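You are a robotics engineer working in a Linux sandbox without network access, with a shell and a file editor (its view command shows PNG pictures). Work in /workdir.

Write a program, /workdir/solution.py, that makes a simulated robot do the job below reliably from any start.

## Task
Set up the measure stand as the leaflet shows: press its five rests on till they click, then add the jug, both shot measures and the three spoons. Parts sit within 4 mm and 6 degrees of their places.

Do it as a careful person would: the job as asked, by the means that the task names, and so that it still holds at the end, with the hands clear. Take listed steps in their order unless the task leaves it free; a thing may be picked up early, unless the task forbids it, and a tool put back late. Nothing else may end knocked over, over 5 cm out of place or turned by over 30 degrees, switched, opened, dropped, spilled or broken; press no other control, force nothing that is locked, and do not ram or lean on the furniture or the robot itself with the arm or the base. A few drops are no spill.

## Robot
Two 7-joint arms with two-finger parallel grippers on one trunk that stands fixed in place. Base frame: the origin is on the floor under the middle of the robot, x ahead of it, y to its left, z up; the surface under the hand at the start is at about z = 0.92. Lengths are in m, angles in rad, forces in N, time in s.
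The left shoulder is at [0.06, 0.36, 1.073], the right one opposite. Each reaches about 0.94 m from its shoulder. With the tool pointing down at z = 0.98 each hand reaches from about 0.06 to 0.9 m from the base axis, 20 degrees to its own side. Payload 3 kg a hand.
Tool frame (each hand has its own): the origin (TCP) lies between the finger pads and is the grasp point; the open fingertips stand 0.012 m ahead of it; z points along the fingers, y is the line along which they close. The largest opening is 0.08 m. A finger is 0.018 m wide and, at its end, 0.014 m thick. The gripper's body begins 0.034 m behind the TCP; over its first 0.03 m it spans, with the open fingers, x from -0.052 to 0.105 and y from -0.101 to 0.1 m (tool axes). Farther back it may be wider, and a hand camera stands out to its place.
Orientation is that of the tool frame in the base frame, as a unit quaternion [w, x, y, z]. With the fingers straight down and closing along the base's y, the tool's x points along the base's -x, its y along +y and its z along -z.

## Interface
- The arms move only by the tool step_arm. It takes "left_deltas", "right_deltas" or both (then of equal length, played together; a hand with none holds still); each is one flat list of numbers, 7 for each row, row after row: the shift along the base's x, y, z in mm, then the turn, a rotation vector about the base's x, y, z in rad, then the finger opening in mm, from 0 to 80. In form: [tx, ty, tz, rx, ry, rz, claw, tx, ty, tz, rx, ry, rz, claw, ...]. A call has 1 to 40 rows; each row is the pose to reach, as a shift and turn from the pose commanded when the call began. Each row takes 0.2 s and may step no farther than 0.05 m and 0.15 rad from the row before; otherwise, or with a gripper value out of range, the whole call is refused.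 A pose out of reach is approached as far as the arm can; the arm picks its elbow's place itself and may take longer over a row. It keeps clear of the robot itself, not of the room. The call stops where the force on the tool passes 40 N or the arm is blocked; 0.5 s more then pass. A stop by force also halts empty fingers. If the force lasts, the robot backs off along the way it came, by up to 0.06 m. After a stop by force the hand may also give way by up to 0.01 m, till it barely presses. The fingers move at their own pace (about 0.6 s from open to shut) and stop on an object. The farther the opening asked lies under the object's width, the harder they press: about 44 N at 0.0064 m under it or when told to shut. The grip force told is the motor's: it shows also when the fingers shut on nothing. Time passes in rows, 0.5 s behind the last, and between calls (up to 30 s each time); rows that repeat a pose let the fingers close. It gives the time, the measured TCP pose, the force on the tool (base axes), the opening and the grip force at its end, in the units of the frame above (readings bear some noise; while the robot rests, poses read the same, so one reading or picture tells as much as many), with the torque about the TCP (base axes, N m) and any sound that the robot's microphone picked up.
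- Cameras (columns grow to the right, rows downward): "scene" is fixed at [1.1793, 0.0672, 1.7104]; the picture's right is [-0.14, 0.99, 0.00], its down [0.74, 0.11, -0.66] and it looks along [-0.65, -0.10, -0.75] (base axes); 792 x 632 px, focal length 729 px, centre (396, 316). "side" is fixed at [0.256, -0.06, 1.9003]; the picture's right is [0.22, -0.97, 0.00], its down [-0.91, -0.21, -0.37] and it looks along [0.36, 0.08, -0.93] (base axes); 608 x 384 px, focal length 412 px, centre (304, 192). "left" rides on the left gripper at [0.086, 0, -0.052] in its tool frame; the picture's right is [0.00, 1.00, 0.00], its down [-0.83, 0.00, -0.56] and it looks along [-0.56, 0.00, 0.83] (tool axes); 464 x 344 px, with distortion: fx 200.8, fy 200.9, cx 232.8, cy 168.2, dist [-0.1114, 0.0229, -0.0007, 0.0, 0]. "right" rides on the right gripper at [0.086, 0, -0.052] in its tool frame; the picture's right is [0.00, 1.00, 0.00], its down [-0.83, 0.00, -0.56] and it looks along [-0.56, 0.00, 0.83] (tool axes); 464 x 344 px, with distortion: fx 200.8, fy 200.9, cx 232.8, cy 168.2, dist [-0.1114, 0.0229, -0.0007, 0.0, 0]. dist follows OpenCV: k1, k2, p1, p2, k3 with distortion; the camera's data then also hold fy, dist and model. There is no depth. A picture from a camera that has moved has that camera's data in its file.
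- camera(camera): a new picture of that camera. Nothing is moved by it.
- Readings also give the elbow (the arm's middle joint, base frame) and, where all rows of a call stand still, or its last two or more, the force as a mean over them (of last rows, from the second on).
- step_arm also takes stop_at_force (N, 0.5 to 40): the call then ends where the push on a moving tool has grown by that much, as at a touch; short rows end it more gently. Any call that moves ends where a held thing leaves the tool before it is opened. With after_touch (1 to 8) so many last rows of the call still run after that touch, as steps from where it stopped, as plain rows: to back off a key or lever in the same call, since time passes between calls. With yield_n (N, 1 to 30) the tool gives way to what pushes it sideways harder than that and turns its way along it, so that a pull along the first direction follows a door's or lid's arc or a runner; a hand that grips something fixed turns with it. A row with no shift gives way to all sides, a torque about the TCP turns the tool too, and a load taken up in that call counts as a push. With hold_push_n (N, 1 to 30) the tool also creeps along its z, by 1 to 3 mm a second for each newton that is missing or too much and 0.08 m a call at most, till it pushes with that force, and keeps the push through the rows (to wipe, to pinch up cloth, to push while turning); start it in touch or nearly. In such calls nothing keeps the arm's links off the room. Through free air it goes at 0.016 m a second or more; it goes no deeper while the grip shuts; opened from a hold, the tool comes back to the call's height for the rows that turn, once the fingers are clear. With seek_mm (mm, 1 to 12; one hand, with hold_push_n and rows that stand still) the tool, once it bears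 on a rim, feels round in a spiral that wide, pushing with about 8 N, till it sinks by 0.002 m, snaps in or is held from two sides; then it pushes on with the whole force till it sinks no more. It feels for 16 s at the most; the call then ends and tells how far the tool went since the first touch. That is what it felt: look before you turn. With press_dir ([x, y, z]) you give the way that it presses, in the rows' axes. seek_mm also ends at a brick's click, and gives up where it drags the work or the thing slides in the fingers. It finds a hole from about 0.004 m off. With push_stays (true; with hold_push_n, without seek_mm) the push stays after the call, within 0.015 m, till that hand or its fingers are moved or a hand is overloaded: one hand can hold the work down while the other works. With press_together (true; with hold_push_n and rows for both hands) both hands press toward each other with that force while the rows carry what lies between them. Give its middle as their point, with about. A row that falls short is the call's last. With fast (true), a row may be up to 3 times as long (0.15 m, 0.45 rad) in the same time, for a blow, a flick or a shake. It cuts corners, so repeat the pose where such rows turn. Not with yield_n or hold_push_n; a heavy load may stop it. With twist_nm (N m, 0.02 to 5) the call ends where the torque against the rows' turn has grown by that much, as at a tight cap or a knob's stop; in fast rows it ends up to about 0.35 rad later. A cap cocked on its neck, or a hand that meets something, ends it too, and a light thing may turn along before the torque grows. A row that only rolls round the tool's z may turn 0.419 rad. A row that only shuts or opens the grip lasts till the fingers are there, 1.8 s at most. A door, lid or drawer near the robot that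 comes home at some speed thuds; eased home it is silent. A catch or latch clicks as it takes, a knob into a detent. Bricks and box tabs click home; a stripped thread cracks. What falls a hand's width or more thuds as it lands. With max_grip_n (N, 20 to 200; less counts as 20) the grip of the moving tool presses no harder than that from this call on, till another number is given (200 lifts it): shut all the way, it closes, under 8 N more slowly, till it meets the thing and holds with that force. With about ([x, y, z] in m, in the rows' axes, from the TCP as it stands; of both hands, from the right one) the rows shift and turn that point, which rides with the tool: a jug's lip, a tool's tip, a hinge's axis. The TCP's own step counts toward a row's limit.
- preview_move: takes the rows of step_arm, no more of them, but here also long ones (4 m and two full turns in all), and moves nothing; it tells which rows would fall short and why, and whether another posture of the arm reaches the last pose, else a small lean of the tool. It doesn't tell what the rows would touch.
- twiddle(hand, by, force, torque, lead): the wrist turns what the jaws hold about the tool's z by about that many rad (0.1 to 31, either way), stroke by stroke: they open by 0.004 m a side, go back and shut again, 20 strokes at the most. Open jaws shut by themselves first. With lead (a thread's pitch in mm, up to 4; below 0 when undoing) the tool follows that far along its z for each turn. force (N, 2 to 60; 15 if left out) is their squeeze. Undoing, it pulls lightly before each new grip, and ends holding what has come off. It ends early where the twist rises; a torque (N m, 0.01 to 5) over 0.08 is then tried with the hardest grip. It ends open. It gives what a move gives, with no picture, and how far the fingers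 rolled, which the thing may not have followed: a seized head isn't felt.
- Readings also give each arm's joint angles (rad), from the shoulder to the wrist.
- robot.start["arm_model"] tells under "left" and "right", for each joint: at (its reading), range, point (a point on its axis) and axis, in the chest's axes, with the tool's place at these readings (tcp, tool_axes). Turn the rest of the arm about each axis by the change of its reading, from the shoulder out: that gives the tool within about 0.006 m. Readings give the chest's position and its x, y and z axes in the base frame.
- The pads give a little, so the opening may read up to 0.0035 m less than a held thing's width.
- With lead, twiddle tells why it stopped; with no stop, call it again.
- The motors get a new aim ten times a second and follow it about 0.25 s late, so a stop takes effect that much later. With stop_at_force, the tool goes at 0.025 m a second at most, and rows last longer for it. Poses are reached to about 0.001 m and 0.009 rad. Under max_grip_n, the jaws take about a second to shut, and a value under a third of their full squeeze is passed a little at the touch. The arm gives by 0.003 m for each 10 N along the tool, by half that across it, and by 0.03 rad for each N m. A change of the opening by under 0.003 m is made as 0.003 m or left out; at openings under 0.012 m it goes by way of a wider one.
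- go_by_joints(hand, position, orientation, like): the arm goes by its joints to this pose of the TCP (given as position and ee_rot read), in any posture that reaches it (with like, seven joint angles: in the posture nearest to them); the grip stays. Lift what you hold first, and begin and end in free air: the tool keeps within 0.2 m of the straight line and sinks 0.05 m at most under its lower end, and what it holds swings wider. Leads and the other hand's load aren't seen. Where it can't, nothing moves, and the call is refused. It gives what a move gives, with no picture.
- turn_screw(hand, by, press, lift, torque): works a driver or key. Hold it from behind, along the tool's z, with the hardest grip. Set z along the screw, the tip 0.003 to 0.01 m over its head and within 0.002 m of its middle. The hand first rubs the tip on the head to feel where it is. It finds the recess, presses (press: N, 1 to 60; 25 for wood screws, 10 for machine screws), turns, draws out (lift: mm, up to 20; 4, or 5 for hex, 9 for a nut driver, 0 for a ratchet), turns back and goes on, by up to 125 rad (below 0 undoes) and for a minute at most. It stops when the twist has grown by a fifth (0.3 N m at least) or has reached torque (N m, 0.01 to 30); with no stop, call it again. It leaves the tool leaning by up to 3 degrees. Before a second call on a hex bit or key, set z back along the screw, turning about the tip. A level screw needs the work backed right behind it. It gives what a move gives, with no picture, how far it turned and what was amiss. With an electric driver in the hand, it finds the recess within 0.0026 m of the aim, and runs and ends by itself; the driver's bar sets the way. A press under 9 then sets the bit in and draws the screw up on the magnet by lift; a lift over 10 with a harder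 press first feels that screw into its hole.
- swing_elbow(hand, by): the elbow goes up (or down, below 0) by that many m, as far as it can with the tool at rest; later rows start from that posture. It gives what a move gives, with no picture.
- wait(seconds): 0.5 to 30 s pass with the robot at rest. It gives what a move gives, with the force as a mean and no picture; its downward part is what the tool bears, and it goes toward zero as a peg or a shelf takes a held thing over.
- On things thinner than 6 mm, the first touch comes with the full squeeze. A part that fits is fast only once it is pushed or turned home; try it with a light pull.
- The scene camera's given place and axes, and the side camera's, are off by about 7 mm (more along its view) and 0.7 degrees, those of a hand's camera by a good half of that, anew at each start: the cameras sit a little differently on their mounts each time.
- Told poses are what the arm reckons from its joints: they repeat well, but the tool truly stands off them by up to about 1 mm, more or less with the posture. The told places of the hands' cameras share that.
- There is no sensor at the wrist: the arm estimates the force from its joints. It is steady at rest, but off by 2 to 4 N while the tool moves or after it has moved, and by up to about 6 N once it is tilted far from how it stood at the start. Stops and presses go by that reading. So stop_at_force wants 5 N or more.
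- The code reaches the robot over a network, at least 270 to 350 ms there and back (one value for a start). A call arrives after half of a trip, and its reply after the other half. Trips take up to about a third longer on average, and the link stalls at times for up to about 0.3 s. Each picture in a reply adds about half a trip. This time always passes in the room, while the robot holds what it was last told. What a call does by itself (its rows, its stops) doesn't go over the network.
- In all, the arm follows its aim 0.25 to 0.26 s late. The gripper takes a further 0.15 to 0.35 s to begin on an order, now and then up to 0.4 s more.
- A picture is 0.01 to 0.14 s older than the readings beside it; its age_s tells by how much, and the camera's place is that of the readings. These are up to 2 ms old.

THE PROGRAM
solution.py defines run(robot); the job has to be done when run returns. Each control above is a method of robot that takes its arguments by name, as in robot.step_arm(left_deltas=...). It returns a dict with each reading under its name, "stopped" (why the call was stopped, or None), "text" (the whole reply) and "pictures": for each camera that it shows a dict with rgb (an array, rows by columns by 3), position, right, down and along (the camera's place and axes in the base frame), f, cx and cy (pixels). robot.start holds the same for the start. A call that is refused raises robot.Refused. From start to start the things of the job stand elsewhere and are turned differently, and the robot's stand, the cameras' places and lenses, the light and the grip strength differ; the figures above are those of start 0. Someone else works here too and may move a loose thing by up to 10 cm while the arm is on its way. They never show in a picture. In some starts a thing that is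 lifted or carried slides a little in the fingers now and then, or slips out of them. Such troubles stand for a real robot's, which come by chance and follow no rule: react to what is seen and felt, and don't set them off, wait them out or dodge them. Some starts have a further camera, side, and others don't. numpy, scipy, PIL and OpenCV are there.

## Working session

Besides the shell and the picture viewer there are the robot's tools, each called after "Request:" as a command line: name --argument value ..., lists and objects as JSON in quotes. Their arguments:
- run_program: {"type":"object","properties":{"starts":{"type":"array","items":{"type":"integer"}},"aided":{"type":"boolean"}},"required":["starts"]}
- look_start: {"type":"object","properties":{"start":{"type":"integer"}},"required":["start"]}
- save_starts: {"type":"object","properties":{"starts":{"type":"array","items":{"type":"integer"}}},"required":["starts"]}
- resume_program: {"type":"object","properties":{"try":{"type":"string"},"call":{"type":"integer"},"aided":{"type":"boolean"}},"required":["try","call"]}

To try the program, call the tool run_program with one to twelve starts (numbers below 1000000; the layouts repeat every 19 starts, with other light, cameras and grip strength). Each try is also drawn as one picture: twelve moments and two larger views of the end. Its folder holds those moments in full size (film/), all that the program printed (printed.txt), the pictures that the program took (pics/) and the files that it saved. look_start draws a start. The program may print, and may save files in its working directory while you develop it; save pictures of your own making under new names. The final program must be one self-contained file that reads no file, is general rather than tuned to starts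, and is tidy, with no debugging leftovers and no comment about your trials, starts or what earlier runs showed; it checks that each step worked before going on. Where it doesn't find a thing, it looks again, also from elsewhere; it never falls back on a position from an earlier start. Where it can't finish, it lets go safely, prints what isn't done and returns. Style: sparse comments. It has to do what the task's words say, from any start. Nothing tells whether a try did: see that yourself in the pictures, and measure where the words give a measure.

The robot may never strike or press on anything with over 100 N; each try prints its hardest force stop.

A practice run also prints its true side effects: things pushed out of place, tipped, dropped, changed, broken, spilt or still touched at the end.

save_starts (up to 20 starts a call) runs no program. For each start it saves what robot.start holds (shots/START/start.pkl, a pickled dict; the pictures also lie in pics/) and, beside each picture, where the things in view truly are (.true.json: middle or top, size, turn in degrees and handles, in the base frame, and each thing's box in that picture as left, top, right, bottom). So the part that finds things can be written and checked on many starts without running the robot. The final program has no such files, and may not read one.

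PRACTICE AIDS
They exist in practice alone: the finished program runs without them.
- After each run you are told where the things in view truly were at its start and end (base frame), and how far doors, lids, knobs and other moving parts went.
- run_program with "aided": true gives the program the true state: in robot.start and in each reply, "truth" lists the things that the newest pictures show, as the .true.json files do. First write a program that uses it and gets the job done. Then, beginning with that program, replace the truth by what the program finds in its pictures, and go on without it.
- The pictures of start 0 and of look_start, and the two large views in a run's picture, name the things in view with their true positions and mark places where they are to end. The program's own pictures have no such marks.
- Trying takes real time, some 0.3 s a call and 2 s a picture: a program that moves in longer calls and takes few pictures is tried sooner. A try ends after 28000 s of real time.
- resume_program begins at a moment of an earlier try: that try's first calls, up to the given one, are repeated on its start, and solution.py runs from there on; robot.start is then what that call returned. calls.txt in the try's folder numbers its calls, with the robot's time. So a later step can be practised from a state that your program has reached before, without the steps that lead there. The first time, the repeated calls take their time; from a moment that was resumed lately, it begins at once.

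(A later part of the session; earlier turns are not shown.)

Request:
run_program --starts '[38,39,40,41,42,43,44,45,46,47]' --aided true

```text
start 38: the program ran to its end; ended at 1328 s after 777 calls; force stops 0; side effects: none; picture: runs/013_start38/film.png
truly, at the start (base frame, m): walnut measure stand middle [0.736, -0.148, 0.931], turned -90.0 degrees; measuring jug middle [0.59, 0.294, 0.974], turned 142.0 degrees; double shot measure middle [0.568, -0.073, 0.958], turned -113.0 degrees; single shot measure middle [0.815, 0.148, 0.933], turned 16.0 degrees; measuring tablespoon middle [0.7, 0.096, 0.925], turned -81.0 degrees; measuring teaspoon middle [0.592, 0.126, 0.923], turned -103.0 degrees; bar spoon middle [0.624, -0.171, 0.932], turned -90.0 degrees; brass fork rest middle [0.566, -0.15, 0.947], turned -93.0 degrees; brass fork rest middle [0.564, -0.195, 0.947], turned -93.0 degrees; large spoon cup middle [0.561, -0.25, 0.937], turned -93.0 degrees; small spoon cup middle [0.558, -0.31, 0.939], turned -93.0 degrees; notched handle rest middle [0.584, -0.377, 0.935], turned -3.0 degrees; narrow parts board middle [0.56, -0.285, 0.926], turned -93.0 degrees; ice tongs middle [0.608, -0.565, 0.931], turned -87.0 degrees; cocktail strainer middle [0.744, -0.438, 0.927], turned -82.0 degrees
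truly, at the end (base frame, m): walnut measure stand middle [0.74, -0.15, 0.931], turned -90.0 degrees; measuring jug middle [0.59, 0.294, 0.974], turned 142.0 degrees; double shot measure middle [0.568, -0.073, 0.958], turned -113.0 degrees; single shot measure middle [0.815, 0.148, 0.933], turned 16.0 degrees; measuring tablespoon middle [0.746, -0.184, 0.966], turned -86.0 degrees; measuring teaspoon middle [0.592, 0.126, 0.923], turned -103.0 degrees; bar spoon middle [0.624, -0.171, 0.932], turned -90.0 degrees; brass fork rest middle [0.687, -0.06, 0.953], turned -90.0 degrees; brass fork rest middle [0.688, -0.21, 0.953], turned -90.0 degrees; large spoon cup middle [0.778, -0.285, 0.943], turned -146.0 degrees; small spoon cup middle [0.731, -0.285, 0.945], turned -141.0 degrees; notched handle rest middle [0.754, -0.225, 0.951], turned -90.0 degrees; ice tongs middle [0.608, -0.565, 0.931], turned -87.0 degrees; side plate middle [0.665, 0.61, 0.93], turned -90.0 degrees; narrow parts board middle [0.56, -0.285, 0.926], turned -93.0 degrees
The fork rest: stopped in row 1 (right hand): the held thing left the tool; the commanded pose is now the measured one
On the way to a viewpoint: the right arm fell short
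On the way to a viewpoint: the right arm fell short
The tablespoon: the right arm cannot go that way
On the way to a viewpoint: the right arm fell short
On the way to a viewpoint: the right arm fell short
The tablespoon: the right arm cannot go that way
The tablespoon: stopped in row 19 (right hand): the held thing left the tool; the commanded pose is now the measured one
Stopped: the tablespoon is not to be found
Not done: tablespoon, teaspoon, bar spoon, single measure, double measure, jug

start 39: the program ran to its end; ended at 644 s after 298 calls; force stops 0; side effects: none; picture: runs/013_start39/film.png
truly, at the start (base frame, m): walnut measure stand middle [0.636, 0.002, 0.931], turned -90.0 degrees; measuring jug middle [0.56, 0.514, 0.974], turned 148.0 degrees; double shot measure middle [0.462, 0.092, 0.958], turned -78.0 degrees; single shot measure middle [0.688, 0.351, 0.933], turned 21.0 degrees; measuring tablespoon middle [0.572, 0.266, 0.925], turned -89.0 degrees; measuring teaspoon middle [0.485, 0.222, 0.923], turned -114.0 degrees; bar spoon middle [0.541, -0.037, 0.932], turned -88.0 degrees; brass fork rest middle [0.421, 0.03, 0.928], turned -174.0 degrees; brass fork rest middle [0.47, -0.004, 0.936], turned -179.0 degrees; large spoon cup middle [0.444, -0.065, 0.937], turned -65.0 degrees; small spoon cup middle [0.438, -0.18, 0.939], turned 40.0 degrees; notched handle rest middle [0.485, -0.288, 0.933], turned -82.0 degrees; shaker lid middle [0.835, -0.315, 1.07], turned -90.0 degrees; cocktail strainer middle [0.644, -0.289, 0.927], turned -82.0 degrees; measure stand leaflet middle [0.812, 0.0, 1.053], turned -90.0 degrees; vodka bottle cap middle [0.862, 0.275, 1.196], turned -82.0 degrees
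truly, at the end (base frame, m): walnut measure stand middle [0.636, 0.002, 0.931], turned -90.0 degrees; measuring jug middle [0.56, 0.514, 0.974], turned 148.0 degrees; double shot measure middle [0.462, 0.092, 0.958], turned -78.0 degrees; single shot measure middle [0.688, 0.351, 0.933], turned 21.0 degrees; measuring tablespoon middle [0.572, 0.266, 0.925], turned -89.0 degrees; measuring teaspoon middle [0.485, 0.222, 0.923], turned -114.0 degrees; bar spoon middle [0.541, -0.037, 0.932], turned -88.0 degrees; brass fork rest middle [0.408, 0.092, 0.928], turned 10.0 degrees; brass fork rest middle [0.47, -0.004, 0.936], turned -179.0 degrees; large spoon cup middle [0.444, -0.065, 0.937], turned -65.0 degrees; small spoon cup middle [0.438, -0.18, 0.939], turned 40.0 degrees; notched handle rest middle [0.485, -0.288, 0.933], turned -82.0 degrees; mixing glass middle [0.585, -0.63, 0.985], turned -90.0 degrees; ice tongs middle [0.508, -0.415, 0.931], turned -87.0 degrees; lemon half middle [0.565, 0.725, 0.932], turned -90.0 degrees; lemon half middle [0.535, 0.777, 0.932], turned 50.0 degrees
truly, parts that move: syrup pump slides from 0 (shut) to 20 (open) mm: -0 at the start, -0 to -0 on the way, -0 at the end
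The fork rest: it is not where it was
The fork rest: it is not where it was
The fork rest: it is not where it was
The fork rest: it is not where it was
The fork rest: it is not where it was
The fork rest: it is not where it was
The fork rest: it is not where it was
The fork rest: it is not where it was
The fork rest: it is not where it was
The fork rest: it is not where it was
The fork rest: it is not where it was
The fork rest: it is not where it was
The fork rest: it is not where it was
The fork rest: it is not where it was
The fork rest: it is not where it was
The fork rest: it is not where it was
The fork rest: it is not where it was
The fork rest: it is not where it was
The fork rest: it is not where it was
Stopped: the fork rest would not go in its place
Not done: fork rest, fork rest, handle rest, small cup, large cup, tablespoon, teaspoon, bar spoon, single measure, double measure, jug

start 40: the program ran to its end; ended at 935 s after 584 calls; force stops 0; side effects: none; picture: runs/013_start40/film.png
truly, at the start (base frame, m): walnut measure stand middle [0.736, 0.002, 0.931], turned -90.0 degrees; measuring jug middle [0.649, 0.493, 0.974], turned -26.0 degrees; double shot measure middle [0.578, 0.124, 0.958], turned -85.0 degrees; single shot measure middle [0.709, 0.356, 0.933], turned 103.0 degrees; measuring tablespoon middle [0.673, 0.244, 0.925], turned -93.0 degrees; measuring teaspoon middle [0.598, 0.232, 0.923], turned -94.0 degrees; bar spoon middle [0.638, -0.009, 0.932], turned -93.0 degrees; brass fork rest middle [0.57, 0.056, 0.928], turned -110.0 degrees; brass fork rest middle [0.562, -0.035, 0.947], turned -90.0 degrees; large spoon cup middle [0.562, -0.09, 0.937], turned -90.0 degrees; small spoon cup middle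 [0.531, -0.147, 0.937], turned -79.0 degrees; notched handle rest middle [0.578, -0.227, 0.935], turned 26.0 degrees; cocktail strainer middle [0.744, -0.288, 0.927], turned -82.0 degrees; ice tongs middle [0.608, -0.415, 0.931], turned -87.0 degrees; narrow parts board middle [0.562, -0.125, 0.926], turned -90.0 degrees; shaker lid middle [0.935, -0.315, 1.07], turned -90.0 degrees
truly, at the end (base frame, m): walnut measure stand middle [0.737, 0.003, 0.931], turned -90.0 degrees; measuring jug middle [0.753, 0.134, 0.989], turned -89.0 degrees; double shot measure middle [0.777, 0.029, 0.972], turned -36.0 degrees; single shot measure middle [0.728, -0.009, 0.947], turned 177.0 degrees; measuring tablespoon middle [0.774, -0.096, 0.954], turned -90.0 degrees; measuring teaspoon middle [0.727, -0.096, 0.957], turned -90.0 degrees; bar spoon middle [0.685, 0.002, 0.963], turned -90.0 degrees; brass fork rest middle [0.685, 0.094, 0.953], turned -90.0 degrees; brass fork rest middle [0.685, -0.056, 0.953], turned -90.0 degrees; large spoon cup middle [0.773, -0.132, 0.943], turned -169.0 degrees; small spoon cup middle [0.726, -0.132, 0.945], turned -93.0 degrees; notched handle rest middle [0.75, -0.072, 0.951], turned -90.0 degrees; ice tongs middle [0.608, -0.415, 0.931], turned -87.0 degrees; mixing glass middle [0.685, -0.63, 0.985], turned -90.0 degrees
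truly, parts that move: syrup pump slides from 0 (shut) to 20 (open) mm: -0 at the start, -0 to -0 on the way, -0 at the end; second bar drawer slides from 0 (shut) to 340 (open) mm: 0 at the start, 0 to 0 on the way, 0 at the end
The stand is set up.

start 41: the program ran to its end; ended at 1065 s after 646 calls; force stops 0; side effects: none; picture: runs/013_start41/film.png
truly, at the start (base frame, m): walnut measure stand middle [0.686, -0.148, 0.931], turned -90.0 degrees; measuring jug middle [0.555, 0.292, 0.974], turned 26.0 degrees; double shot measure middle [0.523, -0.061, 0.958], turned -87.0 degrees; single shot measure middle [0.809, 0.136, 0.933], turned -145.0 degrees; measuring tablespoon middle [0.7, 0.115, 0.925], turned -63.0 degrees; measuring teaspoon middle [0.549, 0.063, 0.923], turned -50.0 degrees; bar spoon middle [0.585, -0.204, 0.932], turned -95.0 degrees; brass fork rest middle [0.508, -0.153, 0.947], turned -92.0 degrees; brass fork rest middle [0.506, -0.198, 0.947], turned -92.0 degrees; large spoon cup middle [0.505, -0.253, 0.937], turned -92.0 degrees; small spoon cup middle [0.502, -0.313, 0.939], turned -92.0 degrees; notched handle rest middle [0.532, -0.41, 0.934], turned -2.0 degrees; narrow parts board middle [0.503, -0.288, 0.926], turned -92.0 degrees; ice tongs middle [0.558, -0.565, 0.931], turned -87.0 degrees; cocktail strainer middle [0.694, -0.438, 0.927], turned -82.0 degrees; shaker lid middle [0.885, -0.465, 1.07], turned -90.0 degrees
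truly, at the end (base frame, m): walnut measure stand middle [0.687, -0.147, 0.931], turned -90.0 degrees; measuring jug middle [0.701, -0.02, 0.988], turned -90.0 degrees; double shot measure middle [0.726, -0.123, 0.972], turned -154.0 degrees; single shot measure middle [0.679, -0.158, 0.947], turned 171.0 degrees; measuring tablespoon middle [0.723, -0.246, 0.954], turned -90.0 degrees; measuring teaspoon middle [0.677, -0.246, 0.957], turned -90.0 degrees; bar spoon middle [0.634, -0.148, 0.963], turned -90.0 degrees; brass fork rest middle [0.635, -0.057, 0.953], turned -90.0 degrees; brass fork rest middle [0.635, -0.207, 0.953], turned -89.0 degrees; large spoon cup middle [0.723, -0.282, 0.943], turned -134.0 degrees; small spoon cup middle [0.676, -0.282, 0.945], turned -137.0 degrees; notched handle rest middle [0.7, -0.222, 0.951], turned -90.0 degrees; ice tongs middle [0.558, -0.565, 0.931], turned -87.0 degrees; lemon half middle [0.585, 0.627, 0.932], turned 50.0 degrees; lemon half middle [0.615, 0.576, 0.932], turned -90.0 degrees; side plate middle [0.615, 0.61, 0.93], turned -90.0 degrees
truly, parts that move: syrup pump slides from 0 (shut) to 20 (open) mm: -0 at the start, -0 to -0 on the way, -0 at the end
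The handle rest: it is not where it was
Not done: bar spoon, jug

start 42: the program ran to its end; ended at 1237 s after 704 calls; force stops 1, the hardest at 40 N; side effects: none; picture: runs/013_start42/film.png
truly, at the start (base frame, m): walnut measure stand middle [0.736, -0.048, 0.931], turned -90.0 degrees; measuring jug middle [0.683, 0.385, 0.974], turned -139.0 degrees; double shot measure middle [0.576, 0.057, 0.958], turned -83.0 degrees; single shot measure middle [0.796, 0.209, 0.933], turned 126.0 degrees; measuring tablespoon middle [0.662, 0.218, 0.925], turned -90.0 degrees; measuring teaspoon middle [0.56, 0.147, 0.923], turned -117.0 degrees; bar spoon middle [0.636, -0.059, 0.932], turned -89.0 degrees; brass fork rest middle [0.566, -0.059, 0.936], turned 163.0 degrees; brass fork rest middle [0.524, -0.245, 0.928], turned 179.0 degrees; large spoon cup middle [0.549, -0.114, 0.937], turned 144.0 degrees; small spoon cup middle [0.562, -0.2, 0.939], turned -90.0 degrees; notched handle rest middle [0.567, -0.292, 0.935], turned -72.0 degrees; narrow parts board middle [0.562, -0.175, 0.926], turned -90.0 degrees; cocktail strainer middle [0.744, -0.339, 0.927], turned -82.0 degrees; ice tongs middle [0.608, -0.465, 0.931], turned -87.0 degrees; vodka bottle cap middle [0.962, 0.225, 1.196], turned -82.0 degrees
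truly, at the end (base frame, m): walnut measure stand middle [0.737, -0.047, 0.931], turned -90.0 degrees; measuring jug middle [0.754, 0.082, 0.988], turned -93.0 degrees; double shot measure middle [0.776, -0.021, 0.972], turned -155.0 degrees; single shot measure middle [0.73, -0.059, 0.947], turned 155.0 degrees; measuring tablespoon middle [0.775, -0.145, 0.954], turned -90.0 degrees; measuring teaspoon middle [0.728, -0.147, 0.957], turned -90.0 degrees; bar spoon middle [0.685, -0.049, 0.963], turned -90.0 degrees; brass fork rest middle [0.685, -0.107, 0.953], turned -89.0 degrees; brass fork rest middle [0.685, 0.043, 0.953], turned -90.0 degrees; large spoon cup middle [0.775, -0.182, 0.943], turned 91.0 degrees; small spoon cup middle [0.728, -0.182, 0.945], turned -161.0 degrees; notched handle rest middle [0.751, -0.122, 0.951], turned 90.0 degrees; ice tongs middle [0.608, -0.465, 0.931], turned -87.0 degrees; mixing glass middle [0.685, -0.68, 0.985], turned -90.0 degrees; lemon half middle [0.635, 0.727, 0.932], turned 50.0 degrees; lemon half middle [0.665, 0.675, 0.932], turned -90.0 degrees
truly, parts that move: syrup pump slides from 0 (shut) to 20 (open) mm: -0 at the start, -0 to -0 on the way, -0 at the end
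The handle rest: the left arm cannot go that way
The handle rest: the left arm cannot go that way
The handle rest: the left arm cannot go that way
The handle rest: the left arm fell short
The handle rest: the left arm cannot go that way
Not done: tablespoon

start 43: the program ran to its end; ended at 1215 s after 675 calls; force stops 0; side effects: none; picture: runs/013_start43/film.png
truly, at the start (base frame, m): walnut measure stand middle [0.636, 0.002, 0.931], turned -90.0 degrees; measuring jug middle [0.548, 0.472, 0.974], turned 176.0 degrees; double shot measure middle [0.456, 0.124, 0.958], turned -116.0 degrees; single shot measure middle [0.77, 0.313, 0.933], turned 115.0 degrees; measuring tablespoon middle [0.636, 0.261, 0.925], turned -101.0 degrees; measuring teaspoon middle [0.481, 0.26, 0.923], turned -92.0 degrees; bar spoon middle [0.543, -0.028, 0.932], turned -89.0 degrees; brass fork rest middle [0.462, 0.01, 0.947], turned -90.0 degrees; brass fork rest middle [0.498, -0.194, 0.928], turned -2.0 degrees; large spoon cup middle [0.441, -0.076, 0.937], turned -73.0 degrees; small spoon cup middle [0.462, -0.15, 0.939], turned -90.0 degrees; notched handle rest middle [0.425, -0.262, 0.932], turned -174.0 degrees; cocktail strainer middle [0.644, -0.288, 0.927], turned -82.0 degrees; shaker lid middle [0.835, -0.315, 1.07], turned -90.0 degrees; cocktail shaker middle [0.835, -0.315, 0.988], turned -90.0 degrees; ice tongs middle [0.508, -0.415, 0.931], turned -87.0 degrees
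truly, at the end (base frame, m): walnut measure stand middle [0.638, 0.002, 0.931], turned -90.0 degrees; measuring jug middle [0.652, 0.129, 0.988], turned -88.0 degrees; double shot measure middle [0.678, 0.028, 0.972], turned -39.0 degrees; single shot measure middle [0.63, -0.011, 0.947], turned 0.0 degrees; measuring tablespoon middle [0.675, -0.097, 0.954], turned -90.0 degrees; measuring teaspoon middle [0.627, -0.097, 0.957], turned -90.0 degrees; bar spoon middle [0.585, 0.002, 0.963], turned -90.0 degrees; brass fork rest middle [0.586, 0.092, 0.953], turned -90.0 degrees; brass fork rest middle [0.586, -0.058, 0.953], turned -90.0 degrees; large spoon cup middle [0.675, -0.133, 0.943], turned -134.0 degrees; small spoon cup middle [0.628, -0.133, 0.945], turned -157.0 degrees; notched handle rest middle [0.651, -0.073, 0.951], turned 90.0 degrees; mixing glass middle [0.585, -0.63, 0.985], turned -90.0 degrees; ice tongs middle [0.508, -0.415, 0.931], turned -87.0 degrees; lemon half middle [0.565, 0.726, 0.932], turned -90.0 degrees; lemon half middle [0.535, 0.777, 0.932], turned 50.0 degrees
truly, parts that move: syrup pump slides from 0 (shut) to 20 (open) mm: -0 at the start, -0 to -0 on the way, -0 at the end
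Not done: jug

start 44: the program ran to its end; ended at 1559 s after 934 calls; force stops 0; side effects: none; picture: runs/013_start44/film.png
truly, at the start (base frame, m): walnut measure stand middle [0.736, 0.052, 0.931], turned -90.0 degrees; measuring jug middle [0.589, 0.472, 0.974], turned 145.0 degrees; double shot measure middle [0.574, 0.13, 0.958], turned -102.0 degrees; single shot measure middle [0.741, 0.47, 0.933], turned 14.0 degrees; measuring tablespoon middle [0.76, 0.282, 0.925], turned -70.0 degrees; measuring teaspoon middle [0.607, 0.32, 0.923], turned -77.0 degrees; bar spoon middle [0.64, 0.039, 0.932], turned -95.0 degrees; brass fork rest middle [0.558, 0.067, 0.947], turned -90.0 degrees; brass fork rest middle [0.532, 0.015, 0.936], turned 141.0 degrees; large spoon cup middle [0.558, -0.033, 0.937], turned -90.0 degrees; small spoon cup middle [0.559, -0.093, 0.939], turned -90.0 degrees; notched handle rest middle [0.559, -0.173, 0.945], turned 0.0 degrees; narrow parts board middle [0.559, -0.068, 0.926], turned -90.0 degrees; ice tongs middle [0.608, -0.365, 0.931], turned -87.0 degrees; cocktail strainer middle [0.744, -0.239, 0.927], turned -82.0 degrees; vodka bottle cap middle [0.962, 0.325, 1.196], turned -82.0 degrees
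truly, at the end (base frame, m): walnut measure stand middle [0.737, 0.052, 0.931], turned -91.0 degrees; measuring jug middle [0.408, 0.236, 0.974], turned 146.0 degrees; double shot measure middle [0.574, 0.13, 0.958], turned -102.0 degrees; single shot measure middle [0.729, 0.041, 0.953], turned 46.0 degrees; measuring tablespoon middle [0.774, -0.047, 0.954], turned -90.0 degrees; measuring teaspoon middle [0.727, -0.046, 0.957], turned -91.0 degrees; bar spoon middle [0.686, 0.051, 0.963], turned -91.0 degrees; brass fork rest middle [0.684, -0.007, 0.953], turned -90.0 degrees; brass fork rest middle [0.686, 0.143, 0.953], turned 89.0 degrees; large spoon cup middle [0.772, -0.083, 0.943], turned 180.0 degrees; small spoon cup middle [0.725, -0.082, 0.945], turned -150.0 degrees; notched handle rest middle [0.75, -0.023, 0.951], turned -91.0 degrees; mixing glass middle [0.685, -0.58, 0.985], turned -90.0 degrees; ice tongs middle [0.608, -0.365, 0.931], turned -87.0 degrees
truly, parts that move: syrup pump slides from 0 (shut) to 20 (open) mm: -0 at the start, -0 to -0 on the way, -0 at the end
The small cup: it did not click
The single measure: step_arm was refused: row 1 steps farther than a row can; nothing moved
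The single measure: step_arm was refused: row 1 steps farther than a row can; nothing moved
The single measure: step_arm was refused: row 1 steps farther than a row can; nothing moved
Stopped: the single measure is not to be found
Not done: single measure, double measure, jug

start 45: the program ran to its end; ended at 1703 s after 962 calls; force stops 0; side effects: none; picture: runs/013_start45/film.png
truly, at the start (base frame, m): walnut measure stand middle [0.636, -0.148, 0.931], turned -90.0 degrees; measuring jug middle [0.567, 0.234, 0.974], turned -148.0 degrees; double shot measure middle [0.46, -0.044, 0.958], turned -85.0 degrees; single shot measure middle [0.761, 0.167, 0.933], turned -20.0 degrees; measuring tablespoon middle [0.582, 0.076, 0.925], turned -86.0 degrees; measuring teaspoon middle [0.476, 0.054, 0.923], turned -88.0 degrees; bar spoon middle [0.535, -0.157, 0.932], turned -93.0 degrees; brass fork rest middle [0.486, -0.105, 0.928], turned 54.0 degrees; brass fork rest middle [0.462, -0.183, 0.947], turned -93.0 degrees; large spoon cup middle [0.46, -0.237, 0.937], turned -93.0 degrees; small spoon cup middle [0.457, -0.297, 0.939], turned -93.0 degrees; notched handle rest middle [0.473, -0.382, 0.935], turned -33.0 degrees; cocktail strainer middle [0.644, -0.438, 0.927], turned -82.0 degrees; ice tongs middle [0.508, -0.565, 0.931], turned -87.0 degrees; shaker lid middle [0.835, -0.465, 1.07], turned -90.0 degrees; narrow parts board middle [0.458, -0.272, 0.926], turned -93.0 degrees
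truly, at the end (base frame, m): walnut measure stand middle [0.636, -0.147, 0.931], turned -90.0 degrees; measuring jug middle [0.567, 0.234, 0.974], turned -148.0 degrees; double shot measure middle [0.377, 0.015, 0.958], turned -85.0 degrees; single shot measure middle [0.761, 0.167, 0.933], turned -20.0 degrees; measuring tablespoon middle [0.674, -0.246, 0.954], turned -91.0 degrees; measuring teaspoon middle [0.523, 0.004, 0.929], turned -81.0 degrees; bar spoon middle [0.537, -0.157, 0.932], turned -95.0 degrees; brass fork rest middle [0.584, -0.207, 0.953], turned 90.0 degrees; brass fork rest middle [0.585, -0.057, 0.953], turned -90.0 degrees; large spoon cup middle [0.672, -0.282, 0.943], turned -145.0 degrees; small spoon cup middle [0.625, -0.282, 0.945], turned -136.0 degrees; notched handle rest middle [0.649, -0.222, 0.951], turned 90.0 degrees; vodka bottle middle [0.862, 0.125, 1.061], turned -82.0 degrees; measure stand leaflet middle [0.812, -0.15, 1.053], turned -90.0 degrees; ice tongs middle [0.508, -0.565, 0.931], turned -87.0 degrees; narrow parts board middle [0.458, -0.272, 0.926], turned -93.0 degrees
truly, parts that move: syrup pump slides from 0 (shut) to 20 (open) mm: -0 at the start, -0 to -0 on the way, -0 at the end
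The handle rest: the fingers met something on the way down
The teaspoon: stopped in row 5 (right hand): the held thing left the tool; the commanded pose is now the measured one
The teaspoon: it is not where it was
On the way to a viewpoint: the left arm fell short
ne
    views = self.views_from(arm, poses)
  File "solution.py", line 1228, in views_from
    self.travel(arm, space.above(pose), space)
    ~~~~~~~~~~~^^^^^^^^^^^^^^^^^^^^^^^^^^^^^^^
  File "solution.py", line 1208, in travel
    stopped = arm.move(*way[1:], way[-1], goal)["stopped"]
              ~~~~~~~~^^^^^^^^^^^^^^^^^^^^^^^^^
  File "solution.py", line 653, in move
    return self.send(self.path(waypoints, speed), **options)
           ~~~~~~~~~^^^^^^^^^^^^^^^^^^^^^^^^^^^^^^^^^^^^^^^^
  File "solution.py", line 647, in send
    reply = self.rig.call("step_arm", **self.rows(poses[i:i + 20]), **options)
  File "solution.py", line 1670, in g
    if after: after(self,r,c,*a,**k)
              ~~~~~^^^^^^^^^^^^^^^^^
  File "solution.py", line 1677, in _call
    if r['time']>_CAP: raise RuntimeError('time cap')
                       ^^^^^^^^^^^^^^^^^^^^^^^^^^^^^^
RuntimeError: time cap

start 46: the program ran to its end; ended at 1279 s after 857 calls; force stops 0; side effects: none; picture: runs/013_start46/film.png
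truly, at the start (base frame, m): walnut measure stand middle [0.736, 0.052, 0.931], turned -90.0 degrees; measuring jug middle [0.761, 0.441, 0.974], turned -47.0 degrees; double shot measure middle [0.569, 0.133, 0.958], turned -95.0 degrees; single shot measure middle [0.565, 0.417, 0.933], turned 15.0 degrees; measuring tablespoon middle [0.683, 0.276, 0.925], turned -86.0 degrees; measuring teaspoon middle [0.608, 0.328, 0.923], turned -92.0 degrees; bar spoon middle [0.639, 0.032, 0.932], turned -93.0 degrees; brass fork rest middle [0.52, -0.229, 0.928], turned 154.0 degrees; brass fork rest middle [0.562, 0.015, 0.947], turned -90.0 degrees; large spoon cup middle [0.562, -0.04, 0.937], turned -90.0 degrees; small spoon cup middle [0.562, -0.1, 0.939], turned -90.0 degrees; notched handle rest middle [0.591, -0.173, 0.934], turned 0.0 degrees; cocktail strainer middle [0.744, -0.239, 0.927], turned -82.0 degrees; shaker lid middle [0.935, -0.265, 1.07], turned -90.0 degrees; ice tongs middle [0.608, -0.365, 0.931], turned -87.0 degrees; vodka bottle cap middle [0.962, 0.325, 1.196], turned -82.0 degrees
truly, at the end (base frame, m): walnut measure stand middle [0.739, 0.053, 0.931], turned -90.0 degrees; measuring jug middle [0.761, 0.441, 0.974], turned -47.0 degrees; double shot measure middle [0.569, 0.133, 0.958], turned -95.0 degrees; single shot measure middle [0.565, 0.417, 0.933], turned 15.0 degrees; measuring tablespoon middle [0.416, 0.19, 0.925], turned -89.0 degrees; measuring teaspoon middle [0.608, 0.328, 0.923], turned -92.0 degrees; bar spoon middle [0.639, 0.032, 0.932], turned -93.0 degrees; brass fork rest middle [0.687, -0.008, 0.953], turned 91.0 degrees; brass fork rest middle [0.686, 0.142, 0.953], turned -90.0 degrees; large spoon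 cup middle [0.777, -0.082, 0.943], turned 178.0 degrees; small spoon cup middle [0.73, -0.082, 0.945], turned -152.0 degrees; notched handle rest middle [0.753, -0.022, 0.951], turned 91.0 degrees; mixing glass middle [0.685, -0.58, 0.985], turned -90.0 degrees; ice tongs middle [0.608, -0.365, 0.931], turned -87.0 degrees
truly, parts that move: syrup pump slides from 0 (shut) to 20 (open) mm: -0 at the start, -0 to -0 on the way, -0 at the end
Stopped: the tablespoon would not go in its place
Not done: tablespoon, teaspoon, bar spoon, single measure, double measure, jug

start 47: the program ran to its end; ended at 1445 s after 809 calls; force stops 0; side effects: none; picture: runs/013_start47/film.png
truly, at the start (base frame, m): walnut measure stand middle [0.636, -0.148, 0.931], turned -90.0 degrees; measuring jug middle [0.714, 0.278, 0.974], turned 64.0 degrees; double shot measure middle [0.474, -0.058, 0.958], turned -104.0 degrees; single shot measure middle [0.475, 0.224, 0.933], turned 90.0 degrees; measuring tablespoon middle [0.615, 0.103, 0.925], turned -63.0 degrees; measuring teaspoon middle [0.515, 0.098, 0.923], turned -75.0 degrees; bar spoon middle [0.528, -0.135, 0.932], turned -89.0 degrees; brass fork rest middle [0.434, -0.113, 0.936], turned -159.0 degrees; brass fork rest middle [0.452, -0.164, 0.947], turned -90.0 degrees; large spoon cup middle [0.452, -0.219, 0.937], turned -90.0 degrees; small spoon cup middle [0.452, -0.279, 0.939], turned -90.0 degrees; notched handle rest middle [0.453, -0.359, 0.945], turned 0.0 degrees; vodka bottle cap middle [0.862, 0.125, 1.196], turned -82.0 degrees; apple liqueur bottle cap middle [0.856, 0.245, 1.161], turned -94.0 degrees; narrow parts board middle [0.452, -0.254, 0.926], turned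 -90.0 degrees; vodka bottle middle [0.862, 0.125, 1.061], turned -82.0 degrees
truly, at the end (base frame, m): walnut measure stand middle [0.638, -0.148, 0.931], turned -90.0 degrees; measuring jug middle [0.652, -0.019, 0.988], turned -86.0 degrees; double shot measure middle [0.678, -0.123, 0.972], turned 173.0 degrees; single shot measure middle [0.63, -0.159, 0.947], turned 21.0 degrees; measuring tablespoon middle [0.675, -0.247, 0.954], turned -90.0 degrees; measuring teaspoon middle [0.628, -0.248, 0.957], turned -89.0 degrees; bar spoon middle [0.591, -0.146, 0.971], turned -86.0 degrees; brass fork rest middle [0.585, -0.208, 0.953], turned 90.0 degrees; brass fork rest middle [0.586, -0.058, 0.953], turned -90.0 degrees; large spoon cup middle [0.674, -0.283, 0.943], turned -151.0 degrees; small spoon cup middle [0.627, -0.283, 0.945], turned -142.0 degrees; notched handle rest middle [0.651, -0.223, 0.951], turned -90.0 degrees; ice tongs middle [0.508, -0.565, 0.931], turned -87.0 degrees; lemon half middle [0.565, 0.576, 0.932], turned -90.0 degrees; side plate middle [0.565, 0.61, 0.93], turned -90.0 degrees; lemon half middle [0.595, 0.627, 0.932], turned -20.0 degrees
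truly, parts that move: syrup pump slides from 0 (shut) to 20 (open) mm: -0 at the start, -0 to -0 on the way, -0 at the end
Stopped: the bar spoon is not to be found
Not done: bar spoon, jug
```

```bash
cd /workdir; cat > dev/lg.sh <<'E'
#!/bin/bash
# lg.sh RUN FROM TO : compact log between sim times
awk -v a=${2:-0} -v b=${3:-9999} '{ if ($1+0>0) t=$1+0; if (t>=a && t<=b) print }' /workdir/runs/$1*/log.txt | grep -v "^ *[0-9]* *stand #[0-9]* True" | sed -e "s/the force on the tool changed by as much as was asked.*/TOUCH/; s/it sank and bears again, or is held from two sides; the commanded pose/SANK/; s/'hold_push_n'/hp/; s/'stop_at_force'/sf/; s/'seek_mm'/seek/; s/; the commanded pose is now the measured one//; s/examine/ex/" | cut -c1-${W:-150}
E
chmod +x dev/lg.sh; dev/lg.sh 013_start38 0 900
```

```text
  26 stand right (735.6 -148.7 919.2 y0.1 t0.0) 0.75 [-1.7  0.8  1.7 -1.2  6.1  1.8]
  61 stand left (737.6 -146.7 920.2 y0.1 t0.0) 0.81 [ 1.3 -4.6  2.7  4.   0.8 -7.6]
 116 search #26 board (-177.7 -138.7 -0.8 y-2.6 t0.0) fo(-172.2 -3.2 5.8 y2.6 t0.6) fo(-172.2 -48.1 7.0 y-1.4 t0.2) ha(-156.0 -247.9 12.9 y-174.6 t88.
 156 ex fork rest r #29 0.75 (-172.5 -3.7 7.6 y-2.3 t0.4) err[-1, -1, 0] ty-93.0 tt0 
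 156 FINAL fork rest r c0.6 (-172.6 -3.9 46.5 y-2.3 t0.4) -> (-52.0 90.0 52.9 y0.0 t0.0) w6/18
 179   held #31 gap 5.4 0.28 err[0, 0, -1] ty-90.0 tt1 
 186     . r {sf: 7} (-51.8 90.0 55.1 y-0.3 t0.4) F [-1.0, 0.6, 1.2] TOUCH
 188     . r {hp: 30} (-52.3 90.5 53.5 y-0.4 t0.2) F [-9.5, -3.0, 30.7]  snap 
 188   pressed [-0.3  0.5  0.6]
 202 ex fork rest r #34 0.77 (-172.7 -47.0 8.2 y-2.5 t0.3) err[-1, -1, 0] ty-93.0 tt0 
 202 FINAL fork rest r c0.6 (-172.9 -47.1 47.1 y-2.5 t0.3) -> (-52.0 -60.0 52.9 y0.0 t0.0) w6/18
 216     . r {} (-172.7 -47.0 60.3 y-2.7 t0.1) F [-0.1, -0.6, 0.6] the held thing left the tool; the commanded pose is now the measured o  
!!!! The fork rest: stopped in row 1 (right hand): the held thing left the tool
 227 ex fork rest r #38 0.81 (-172.2 -47.7 8.3 y175.7 t0.3) err[-1, -1, 0] ty-93.0 tt0 
 227 FINAL fork rest r c1.4 (-172.3 -47.6 48.5 y-4.3 t9.9) -> (-52.0 -60.0 54.3 y0.0 t10.0) w6/18
 249   held #40 gap 5.4 0.42 err[0, -1, 0] ty-90.0 tt1 
 253     . r {sf: 7} (-52.3 -59.4 56.0 y-0.2 t10.0) F [-1.1, 0.5, 1.7] TOUCH
 256     . r {hp: 30} (-52.0 -59.1 54.6 y-0.2 t9.9) F [-10.9, -2.5, 29.4]  snap 
 256   pressed [-0.   0.9  0.3]
 269 ex handle rest r #43 0.85 (-155.4 -245.5 14.8 y-174.3 t90.7) err[-1, -1, -1] ty-3.0 tt90 
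 269 MOVE handle rest r c6.6 (-149.7 -204.8 25.6 y-93.4 t21.5) -> (-332.4 13.8 42.2 y-39.3 t68.0) w28/33
 302   held #45 gap 27.4 0.13 err[-1, 0, -1] ty-39.0 tt4 
 305     . r {sf: 6} (-331.9 14.3 41.8 y-39.6 t68.2) F [-0.2, 0.2, 1.0] TOUCH
 305   down [ 0.6  0.5 -0.3] F [-0.2  0.2  1. ]
 319 ex handle rest r #48 0.87 (-338.3 17.9 -0.4 y50.2 t1.7) err[-1, -2, -1] ty-40.0 tt0 
 319 FINAL handle rest r c0.4 (-338.9 18.5 28.5 y50.2 t1.7) -> (14.0 -75.0 42.9 y0.0 t0.0) w14/26
 344   held #50 gap 14.0 0.15 err[-2, -1, -1] ty-89.0 tt0 
 351     . r {sf: 7} (13.7 -74.9 42.7 y0.1 t0.3) F [0.0, -0.8, 0.3] TOUCH
 354     . r {hp: 30} (13.5 -74.4 41.7 y0.1 t0.4) F [-8.1, -5.2, 29.9]  snap 
 354   pressed [-0.5  0.6 -1.2]
 368 ex small cup r #53 0.90 (-178.0 -161.9 7.6 y3.0 t1.2) err[0, -1, -1] ty-93.0 tt0 
 368 FINAL small cup r c0.3 (-178.3 -161.7 24.6 y57.7 t1.2) -> (-9.8 -135.0 31.0 y9.7 t0.0) w33/46
 390   held #55 gap 32.0 0.60 err[-1, -1, 0] ty-141.0 tt1 
 396     . r {sf: 7} (-9.9 -134.7 38.1 y9.4 t0.3) F [-0.6, -0.9, 1.6] TOUCH
 414     . r {hp: 30, seek: 4} (-10.5 -133.8 32.2 y8.3 t0.5) F [2.5, -0.9, 7.2]   [[-0.0008, 0.0008, -0.0002]]
 417     . r {hp: 30} (-10.2 -133.9 31.0 y9.8 t0.6) F [-7.5, -4.4, 31.2]  snap 
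 417   pressed [-0.4  1.1  0. ]
 431 ex large cup r #58 0.88 (-176.7 -100.7 7.6 y169.7 t1.8) err[0, -1, -1] ty-93.0 tt0 
 431 FINAL large cup r c0.4 (-176.8 -100.2 24.1 y60.9 t1.8) -> (37.3 -135.0 30.5 y11.2 t0.0) w43/56
 454   held #60 gap 41.8 0.11 err[-1, 0, -1] ty-146.0 tt1 
 461     . r {sf: 7} (36.6 -134.8 30.3 y11.1 t0.1) F [0.5, 0.0, 0.2] TOUCH
 464     . r {hp: 30} (36.3 -134.5 28.8 y11.1 t0.5) F [-13.4, -1.1, 30.4]  snap 
 464   pressed [-1.   0.5 -1.7]
!!!! On the way to a viewpoint: the right arm fell short
!!!! On the way to a viewpoint: the right arm fell short
 477 ex tablespoon r #63 0.79 (-31.7 207.7 0.2 y8.3 t12.2) err[-1, -1, -2] ty-81.0 tt12 
 477   PREVIEW right (-37.4 244.3 18.7 y98.4 t0.9) 5 ['right hand would fall short: row 2, 3, 4, 5 (row 2: joint 1 at its end (1 is at the shoulder); 
!!!! The tablespoon: the right arm cannot go that way
 501 ex tablespoon l #66 0.76 (-29.8 210.1 1.5 y7.9 t12.3) err[1, 1, -1] ty-81.0 tt12 
!!!! On the way to a viewpoint: the right arm fell short
!!!! On the way to a viewpoint: the right arm fell short
 520 ex tablespoon r #69 0.81 (-32.4 207.5 1.2 y8.1 t12.5) err[-2, -1, -1] ty-81.0 tt12 
 520   PREVIEW right (-40.2 244.5 21.8 y100.7 t17.7) 6 ['right hand would fall short: row 2, 3, 4, 5, 6 (row 2: joint 1 at its end (1 is at the should
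!!!! The tablespoon: the right arm cannot go that way
 544 ex tablespoon l #72 0.77 (-30.1 209.9 2.0 y8.2 t12.5) err[1, 1, -1] ty-81.0 tt12 
 544 MOVE tablespoon l c0.3 (-35.8 246.7 20.3 y-81.7 t1.1) -> (-300.1 300.7 18.8 y-81.7 t0.3) w15/24
 566   held #74 gap 14.0 0.38 err[1, 1, 0] ty-81.0 tt12 
 573     . l {sf: 6} (-299.8 300.3 20.5 y-81.8 t0.4) F [-1.5, 2.0, -1.1] TOUCH
 573   down [ 0.3 -0.5  1.7] F [-1.5  2.  -1.1]
 598 ex tablespoon r #77 0.69 (-295.8 261.6 1.0 y7.1 t12.5) err[-1, -2, -2] ty-82.0 tt12 
 598 MOVE tablespoon r c0.3 (-300.7 298.5 19.2 y97.1 t0.9) -> (-300.1 300.8 18.8 y97.2 t0.3) w15/24
 622   held #79 gap 14.0 0.24 err[0, -2, -1] ty-82.0 tt11 
 626     . r {sf: 6} (-299.3 300.3 19.8 y97.2 t0.5) F [0.6, -0.7, 1.2] TOUCH
 626   down [ 0.8 -0.5  1. ] F [ 0.6 -0.7  1.2]
 639 ex tablespoon r #82 0.70 (-295.7 264.0 1.0 y6.9 t12.1) err[0, -1, -1] ty-82.0 tt12 
 639 FINAL tablespoon r c7.5 (-302.8 301.0 21.8 y99.5 t17.6) -> (35.0 -102.6 51.6 y90.8 t17.1) w15/24
 661     . r {} (16.7 -81.0 84.7 y91.0 t16.7) F [0.8, -0.6, -0.1] the held thing left the tool; the commanded pose is now the measured o  
!!!! The tablespoon: stopped in row 19 (right hand): the held thing left the tool
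 674 LOSE tablespoon 0.22
 674 ex tablespoon r #86 0.22 None  
 674 MISSING ['tablespoon']
 695 LOSE tablespoon 0.42
 695 ex tablespoon r #93 0.42 None  
 705 LOSE tablespoon 0.31
 705 ex tablespoon r #96 0.31 None  
 717 LOSE tablespoon 0.28
 717 ex tablespoon r #99 0.28 None  
 717 search #99 board (-178.4 -136.0 -1.9 y-2.9 t0.2) taNone te(-152.9 241.1 0.2 y-13.5 t9.2) ba(-114.2 -21.7 9.7 y-0.2 t1.1) si(79.7 297.2 1.2 y1.3 t
 814 LOSE tablespoon 0.39
 814 ex tablespoon r #126 0.39 None  
 814 search #126 board (-179.8 -135.1 -2.0 y-2.6 t0.3) taNone te(-156.4 242.1 1.2 y-13.2 t9.0) ba(-116.3 -20.5 9.9 y0.1 t1.3) si(75.9 299.4 2.4 y1.6 t
 814 MISSING ['tablespoon']
 858 LOSE tablespoon 0.41
 858 ex tablespoon r #133 0.41 None  
 867 LOSE tablespoon 0.32
 867 ex tablespoon r #136 0.32 None  
 876 LOSE tablespoon 0.29
 876 ex tablespoon r #139 0.29 None  
 876 search #139 board (-179.8 -135.1 -2.0 y-2.6 t0.3) taNone te(-156.4 242.1 1.2 y-13.2 t9.0) ba(-116.3 -20.5 9.9 y0.1 t1.3) si(75.9 299.4 2.4 y1.6 t
```

```bash
cd /workdir && dev/lg.sh 013_start39 0 260; echo; dev/lg.sh 013_start41 0 2000 | grep -v "TOUCH\|  down\|pressed" | tail -42
```

```text
  25 stand right (636.5 3.0 919.3 y-0.1 t0.0) 0.76 [ 5.4  1.6 -3.1 -1.5  0.3  3.5]
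  65 stand left (636.2 1.5 920.0 y0.1 t0.0) 0.74 [-4.3  4.3 -8.5  1.5  1.5  0.1]
 119 search #26 board (-173.6 -127.6 -1.0 y0.2 t0.0) fo(-212.9 10.0 9.5 y-16.6 t92.2) fo(-166.7 -24.7 15.6 y167.3 t81.0) ha(-153.7 -272.6 15.9 y8.8 t1
 165 ex fork rest l #29 0.74 (-212.4 9.5 7.6 y-19.0 t88.1) err[0, -1, 0] ty-174.0 tt90 
 165 MOVE fork rest l c8.5 (-215.1 31.0 19.5 y-82.6 t32.9) -> (-319.6 23.0 19.7 y-97.6 t31.0) w17/29
 173   hover #30 False 0.00
!!!! The fork rest: it is not where it was
 184 LOSE fork rest 0.00
 184 ex fork rest l #33 0.00 None  
 184 MISSING ['fork rest']
 210 ex fork rest l #40 0.77 (-224.9 71.0 8.3 y-160.7 t89.9) err[0, -1, 0] ty10.0 tt90 
 210 search #40 board (-174.8 -127.3 -1.0 y-0.2 t0.0) fo(-224.9 71.0 8.3 y-160.7 t89.9) fo(-166.7 -24.7 15.6 y167.3 t81.0) ha(-153.7 -272.6 15.9 y8.8 
 210 SHOVE fork rest l (-234.1 89.9 20.9 y179.9 t0.0) [ 0. 24.  0.]
 219   hover #41 False 0.00
!!!! The fork rest: it is not where it was
 242 ex fork rest r #44 0.79 (-224.6 72.7 7.2 y-160.2 t88.7) err[0, 0, 0] ty10.0 tt90 
 242 SHOVE fork rest r (-233.8 89.9 19.9 y-165.1 t0.0) [-6. 23.  0.]
 252   hover #45 False 0.00
!!!! The fork rest: it is not where it was

 506   held #72 gap 42.2 0.31 err[0, 1, -2] ty-134.0 tt1 
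 516     . r {hp: 30} (38.2 -135.8 27.4 y9.9 t1.0) F [-9.8, -2.2, 29.9]  snap 
 532 ex tablespoon r #75 0.72 (28.8 229.1 0.9 y26.1 t12.9) err[0, 1, -2] ty-63.0 tt12 
 532 FINAL tablespoon r c6.8 (9.9 262.2 21.9 y119.6 t15.5) -> (34.8 -102.6 52.3 y91.7 t19.9) w15/24
 555   held #77 gap 13.7 0.44 err[0, 2, -2] ty-89.0 tt1 
 572 ex tablespoon r #80 0.74 (36.5 -134.5 23.7 y-0.3 t0.9) err[0, 1, -1] ty-90.0 tt0 astray 1.0 0.9
 583 ex teaspoon r #83 0.80 (-116.4 181.5 1.7 y40.1 t8.6) err[-2, 1, 0] ty-50.0 tt9 
 583 FINAL teaspoon r c1.9 (-137.7 207.2 15.8 y130.0 t3.6) -> (-9.8 -104.1 49.1 y90.0 t12.0) w15/24
 608   held #85 gap 14.1 0.43 err[0, 1, -1] ty-90.0 tt1 
 623 ex teaspoon r #88 0.77 (-10.0 -134.4 30.5 y-0.2 t1.2) err[-1, 1, -1] ty-90.0 tt0 astray 0.8 1.2
 633 ex bar spoon r #91 0.64 (-102.1 -57.6 9.8 y-4.9 t0.8) err[-1, 1, -3] ty-95.0 tt0 
 633 FINAL bar spoon r c4.5 (-103.8 -77.6 17.6 y85.2 t8.8) -> (-52.0 -21.0 48.2 y90.0 t8.0) w4/18
 656   held #93 gap 3.0 0.30 err[0, 1, -2] ty-90.0 tt0 
 677 ex bar spoon r #96 0.75 (-53.4 -0.8 41.0 y-0.2 t0.2) err[-1, 1, -3] ty-90.0 tt1 astray 1.7 0.3
 699 ex single measure l #99 0.81 (123.0 281.5 1.7 y-0.8 t0.7) err[1, 0, 0] ty-145.0 tt0 
 699 MOVE single measure l c3.0 (123.3 281.7 27.9 y-23.2 t29.5) -> (-140.0 260.0 26.2 y-23.3 t30.0) w37/48
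 732   held #101 gap 35.7 0.59 err[1, -1, 0] ty-145.0 tt1 
 761 ex single measure r #104 0.81 (-141.8 261.0 0.2 y-1.1 t0.8) err[-1, 1, -1] ty-145.0 tt0 
 761 FINAL single measure r c0.5 (-141.5 261.1 23.5 y82.8 t0.8) -> (-8.0 -12.0 37.3 y38.9 t0.0) w37/50
 786   held #106 gap 36.5 0.41 err[1, 1, -1] ty172.0 tt0 
 797     . r {hp: 8, seek: 4} (-7.6 -11.6 37.5 y38.8 t0.3) F [0.1, -0.9, 2.9] SANK  [[0.0006, 0.0003, -0.0081]]
 808 ex single measure r #109 0.79 (-8.0 -11.0 15.2 y-41.7 t0.6) err[-1, 1, 0] ty171.0 tt0 astray 1.6 0.6
 818 ex double measure r #112 0.78 (-164.9 84.9 -0.2 y-9.2 t0.5) err[-2, 1, -1] ty-87.0 tt0 
 818 FINAL double measure r c0.4 (-164.4 85.1 62.1 y76.4 t0.5) -> (40.0 25.0 76.3 y10.6 t0.0) w37/50
 839   held #114 gap 36.9 0.50 err[-1, 0, -1] ty-153.0 tt1 
 847     . r {hp: 8, seek: 4} (40.3 22.8 76.1 y10.6 t0.2) F [-1.5, -0.4, 2.2] SANK  [[-0.0004, -0.0029, -0.008]]
 857 ex double measure r #117 0.78 (39.1 23.6 14.6 y-71.3 t0.3) err[-1, 1, 0] ty-154.0 tt0 astray 1.6 0.3
 874 ex jug l #120 0.73 (-108.9 446.5 0.4 y116.0 t0.4) err[8, 2, 0] ty26.0 tt0 
 874 FINAL jug l c1.5 (-69.8 420.0 96.8 y56.0 t6.1) -> (-25.5 81.0 110.1 y-60.0 t6.5) w2/20
 896   held #122 gap 3.4 0.27 err[4, -8, 1] ty-88.0 tt1 
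 915 ex jug l #125 0.70 (14.1 104.5 13.1 y2.8 t0.4) err[1, -7, 0] ty-88.0 tt0 astray 3.2 2.8
 915 FINAL jug l c1.3 (-26.8 78.8 109.0 y-57.2 t6.7) -> (-25.5 81.0 110.1 y-60.0 t6.5) w2/20
 934   held #127 gap 3.8 0.38 err[3, -7, 1] ty-90.0 tt1 
 954 ex jug l #130 0.71 (14.7 103.8 12.7 y0.4 t0.5) err[2, -8, 0] ty-90.0 tt0 astray 2.4 0.6
 983 inspect #135 tab ok 0.72 1.8 2.8 | tea ok 0.78 1.7 1.6 | bar NO 0.68 2.8 1.5 | sin ok 0.81 1.8 0.9 | dou ok 0.79 2.1 0.8 | jug NO 0.60 3.1 0.9
 994 ex bar spoon r #138 0.76 (-54.3 -0.4 40.6 y-0.2 t0.6) err[-1, 2, -3] ty-90.0 tt1 astray 2.5 0.6
1003 ex jug r #141 0.66 (15.5 103.0 13.2 y-0.1 t0.8) err[0, -6, -1] ty-90.0 tt0 astray 2.1 0.8
1025 inspect #146 tab ok 0.70 1.6 2.8 | tea ok 0.77 1.3 0.7 | bar ok 0.69 2.6 1.7 | sin ok 0.83 1.8 0.7 | dou ok 0.79 2.4 0.6 | jug NO 0.59 3.4 1.0
1036 ex jug r #149 0.66 (15.7 102.9 12.8 y-0.1 t0.9) err[0, -6, -1] ty-90.0 tt0 astray 2.4 0.9
1059 inspect #154 tab ok 0.70 1.8 3.5 | tea ok 0.77 1.6 1.4 | bar NO 0.68 3.2 1.8 | sin ok 0.82 1.6 0.8 | dou ok 0.79 1.9 0.8 | jug NO 0.59 2.9 1.1
!!!! Not done: bar spoon, jug
1065 end real 1036 cpu 84 pics 154
```

```bash
cd /workdir && grep -h PREVIEW runs/013_start*/log.txt | cut -c1-420 | head -8; grep -h "inspect" runs/013_start4[0237]/log.txt | cut -c1-200; head -c 600 runs/013_start38/calls.txt
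```

```text
 477   PREVIEW right (-37.4 244.3 18.7 y98.4 t0.9) 5 ['right hand would fall short: row 2, 3, 4, 5 (row 2: joint 1 at its end (1 is at the shoulder); short by 0.022 m and 0.384 rad; another posture of the arm reaches the last pose)']
 520   PREVIEW right (-40.2 244.5 21.8 y100.7 t17.7) 6 ['right hand would fall short: row 2, 3, 4, 5, 6 (row 2: joint 1 at its end (1 is at the shoulder); short by 0.018 m and 0.349 rad; another posture of the arm reaches the last pose)']
 481   PREVIEW left (-343.9 -106.8 43.4 y-120.0 t57.9) 11 ['left hand would fall short: row 10, 11 (row 10: the arm would meet the other arm; short by 0.017 m and 0.122 rad; another posture of the arm reaches the last pose)']
 481   PREVIEW left (-345.6 -105.5 43.4 y-134.9 t57.9) 11 ['left hand would fall short: row 10, 11 (row 10: the arm would meet the other arm; short by 0.022 m and 0.157 rad; another posture of the arm reaches the last pose)']
 481   PREVIEW left (-346.8 -103.9 43.4 y-149.9 t57.9) 12 ['left hand would fall short: row 12 (row 12: the arm would meet the other arm; short by 0.012 m and 0.017 rad; no clear posture reaches the last pose from here; it does with the tool turned by [0.122, 0.07, 0.227] rad about the base axes)']
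 529   PREVIEW left (-342.1 -107.6 43.4 y-105.4 t57.9) 10 ['left hand would fall short: row 9 (row 9: the arm would meet the other arm; short by 0.019 m and 0.14 rad; another posture of the arm reaches the last pose)']
 927 inspect #124 tab ok 0.73 2.3 1.2 | tea ok 0.74 2.1 4.2 | bar ok 0.62 1.9 0.2 | sin ok 0.73 2.2 0.9 | dou ok 0.66 2.6 1.4 | jug ok 0.54 2.2 4.0
1122 inspect #136 tab NO 0.77 3.1 1.3 | tea ok 0.82 1.0 0.3 | bar ok 0.68 1.9 0.3 | sin ok 0.81 1.0 0.6 | dou ok 0.70 2.4 0.7 | jug ok 0.49 1.0 3.2
1176 inspect #144 tab NO 0.75 3.1 1.6 | tea ok 0.82 1.4 0.6 | bar ok 0.67 1.7 0.4 | sin ok 0.83 1.3 0.6 | dou ok 0.71 2.5 0.8 | jug ok 0.56 1.0 2.3
1228 inspect #152 tab NO 0.77 2.9 1.4 | tea ok 0.82 1.4 0.6 | bar ok 0.67 1.7 0.4 | sin ok 0.84 1.1 0.7 | dou ok 0.72 2.3 0.7 | jug ok 0.56 0.9 2.4
1140 inspect #136 tab ok 0.80 2.0 2.3 | tea ok 0.82 2.4 1.1 | bar ok 0.72 1.8 0.3 | sin ok 0.83 1.9 0.9 | dou ok 0.73 1.2 0.7 | jug NO 0.59 3.5 3.3
1173 inspect #144 tab ok 0.80 2.0 2.0 | tea ok 0.81 2.4 0.9 | bar ok 0.71 2.0 0.4 | sin ok 0.83 2.0 0.7 | dou ok 0.72 1.2 0.5 | jug NO 0.60 3.7 3.3
1208 inspect #152 tab ok 0.80 1.9 2.0 | tea ok 0.83 2.4 0.6 | bar ok 0.70 2.0 0.4 | sin ok 0.82 2.1 0.8 | dou ok 0.73 1.0 0.6 | jug NO 0.61 3.6 3.2
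 976 inspect #126 tab ok 0.68 1.7 3.5 | tea ok 0.72 0.9 2.0 | bar NO 0.16 1.4 0.1 | sin ok 0.81 1.4 1.1 | dou ok 0.80 0.9 0.9 | jug NO 0.61 1.7 4.8
1 3.2 s step_arm
2 5.2 s step_arm
3 5.6 s camera
4 9.4 s step_arm
5 9.8 s camera
6 13.4 s step_arm
7 13.8 s camera
8 17.4 s step_arm
9 17.7 s camera
10 21.7 s step_arm
11 22.0 s camera
12 23.4 s step_arm
13 25.9 s step_arm
14 26.2 s camera
15 30.7 s step_arm
16 35.5 s step_arm
17 40.5 s step_arm
18 41.5 s step_arm
19 41.9 s camera
20 45.7 s step_arm
21 46.1 s camera
22 49.7 s step_arm
23 50.0 s camera
24 53.6 s step_arm
25 54.0 s camera
26 58.0 s step_arm
27 58.3 s camera
28 60.7 s step_arm
29 61.1 s camera
30 65.2 s step_arm
31 67.7 s step_arm
32 68.0 s camera
33 70.6 s step_arm
34 71.0 s cam
```

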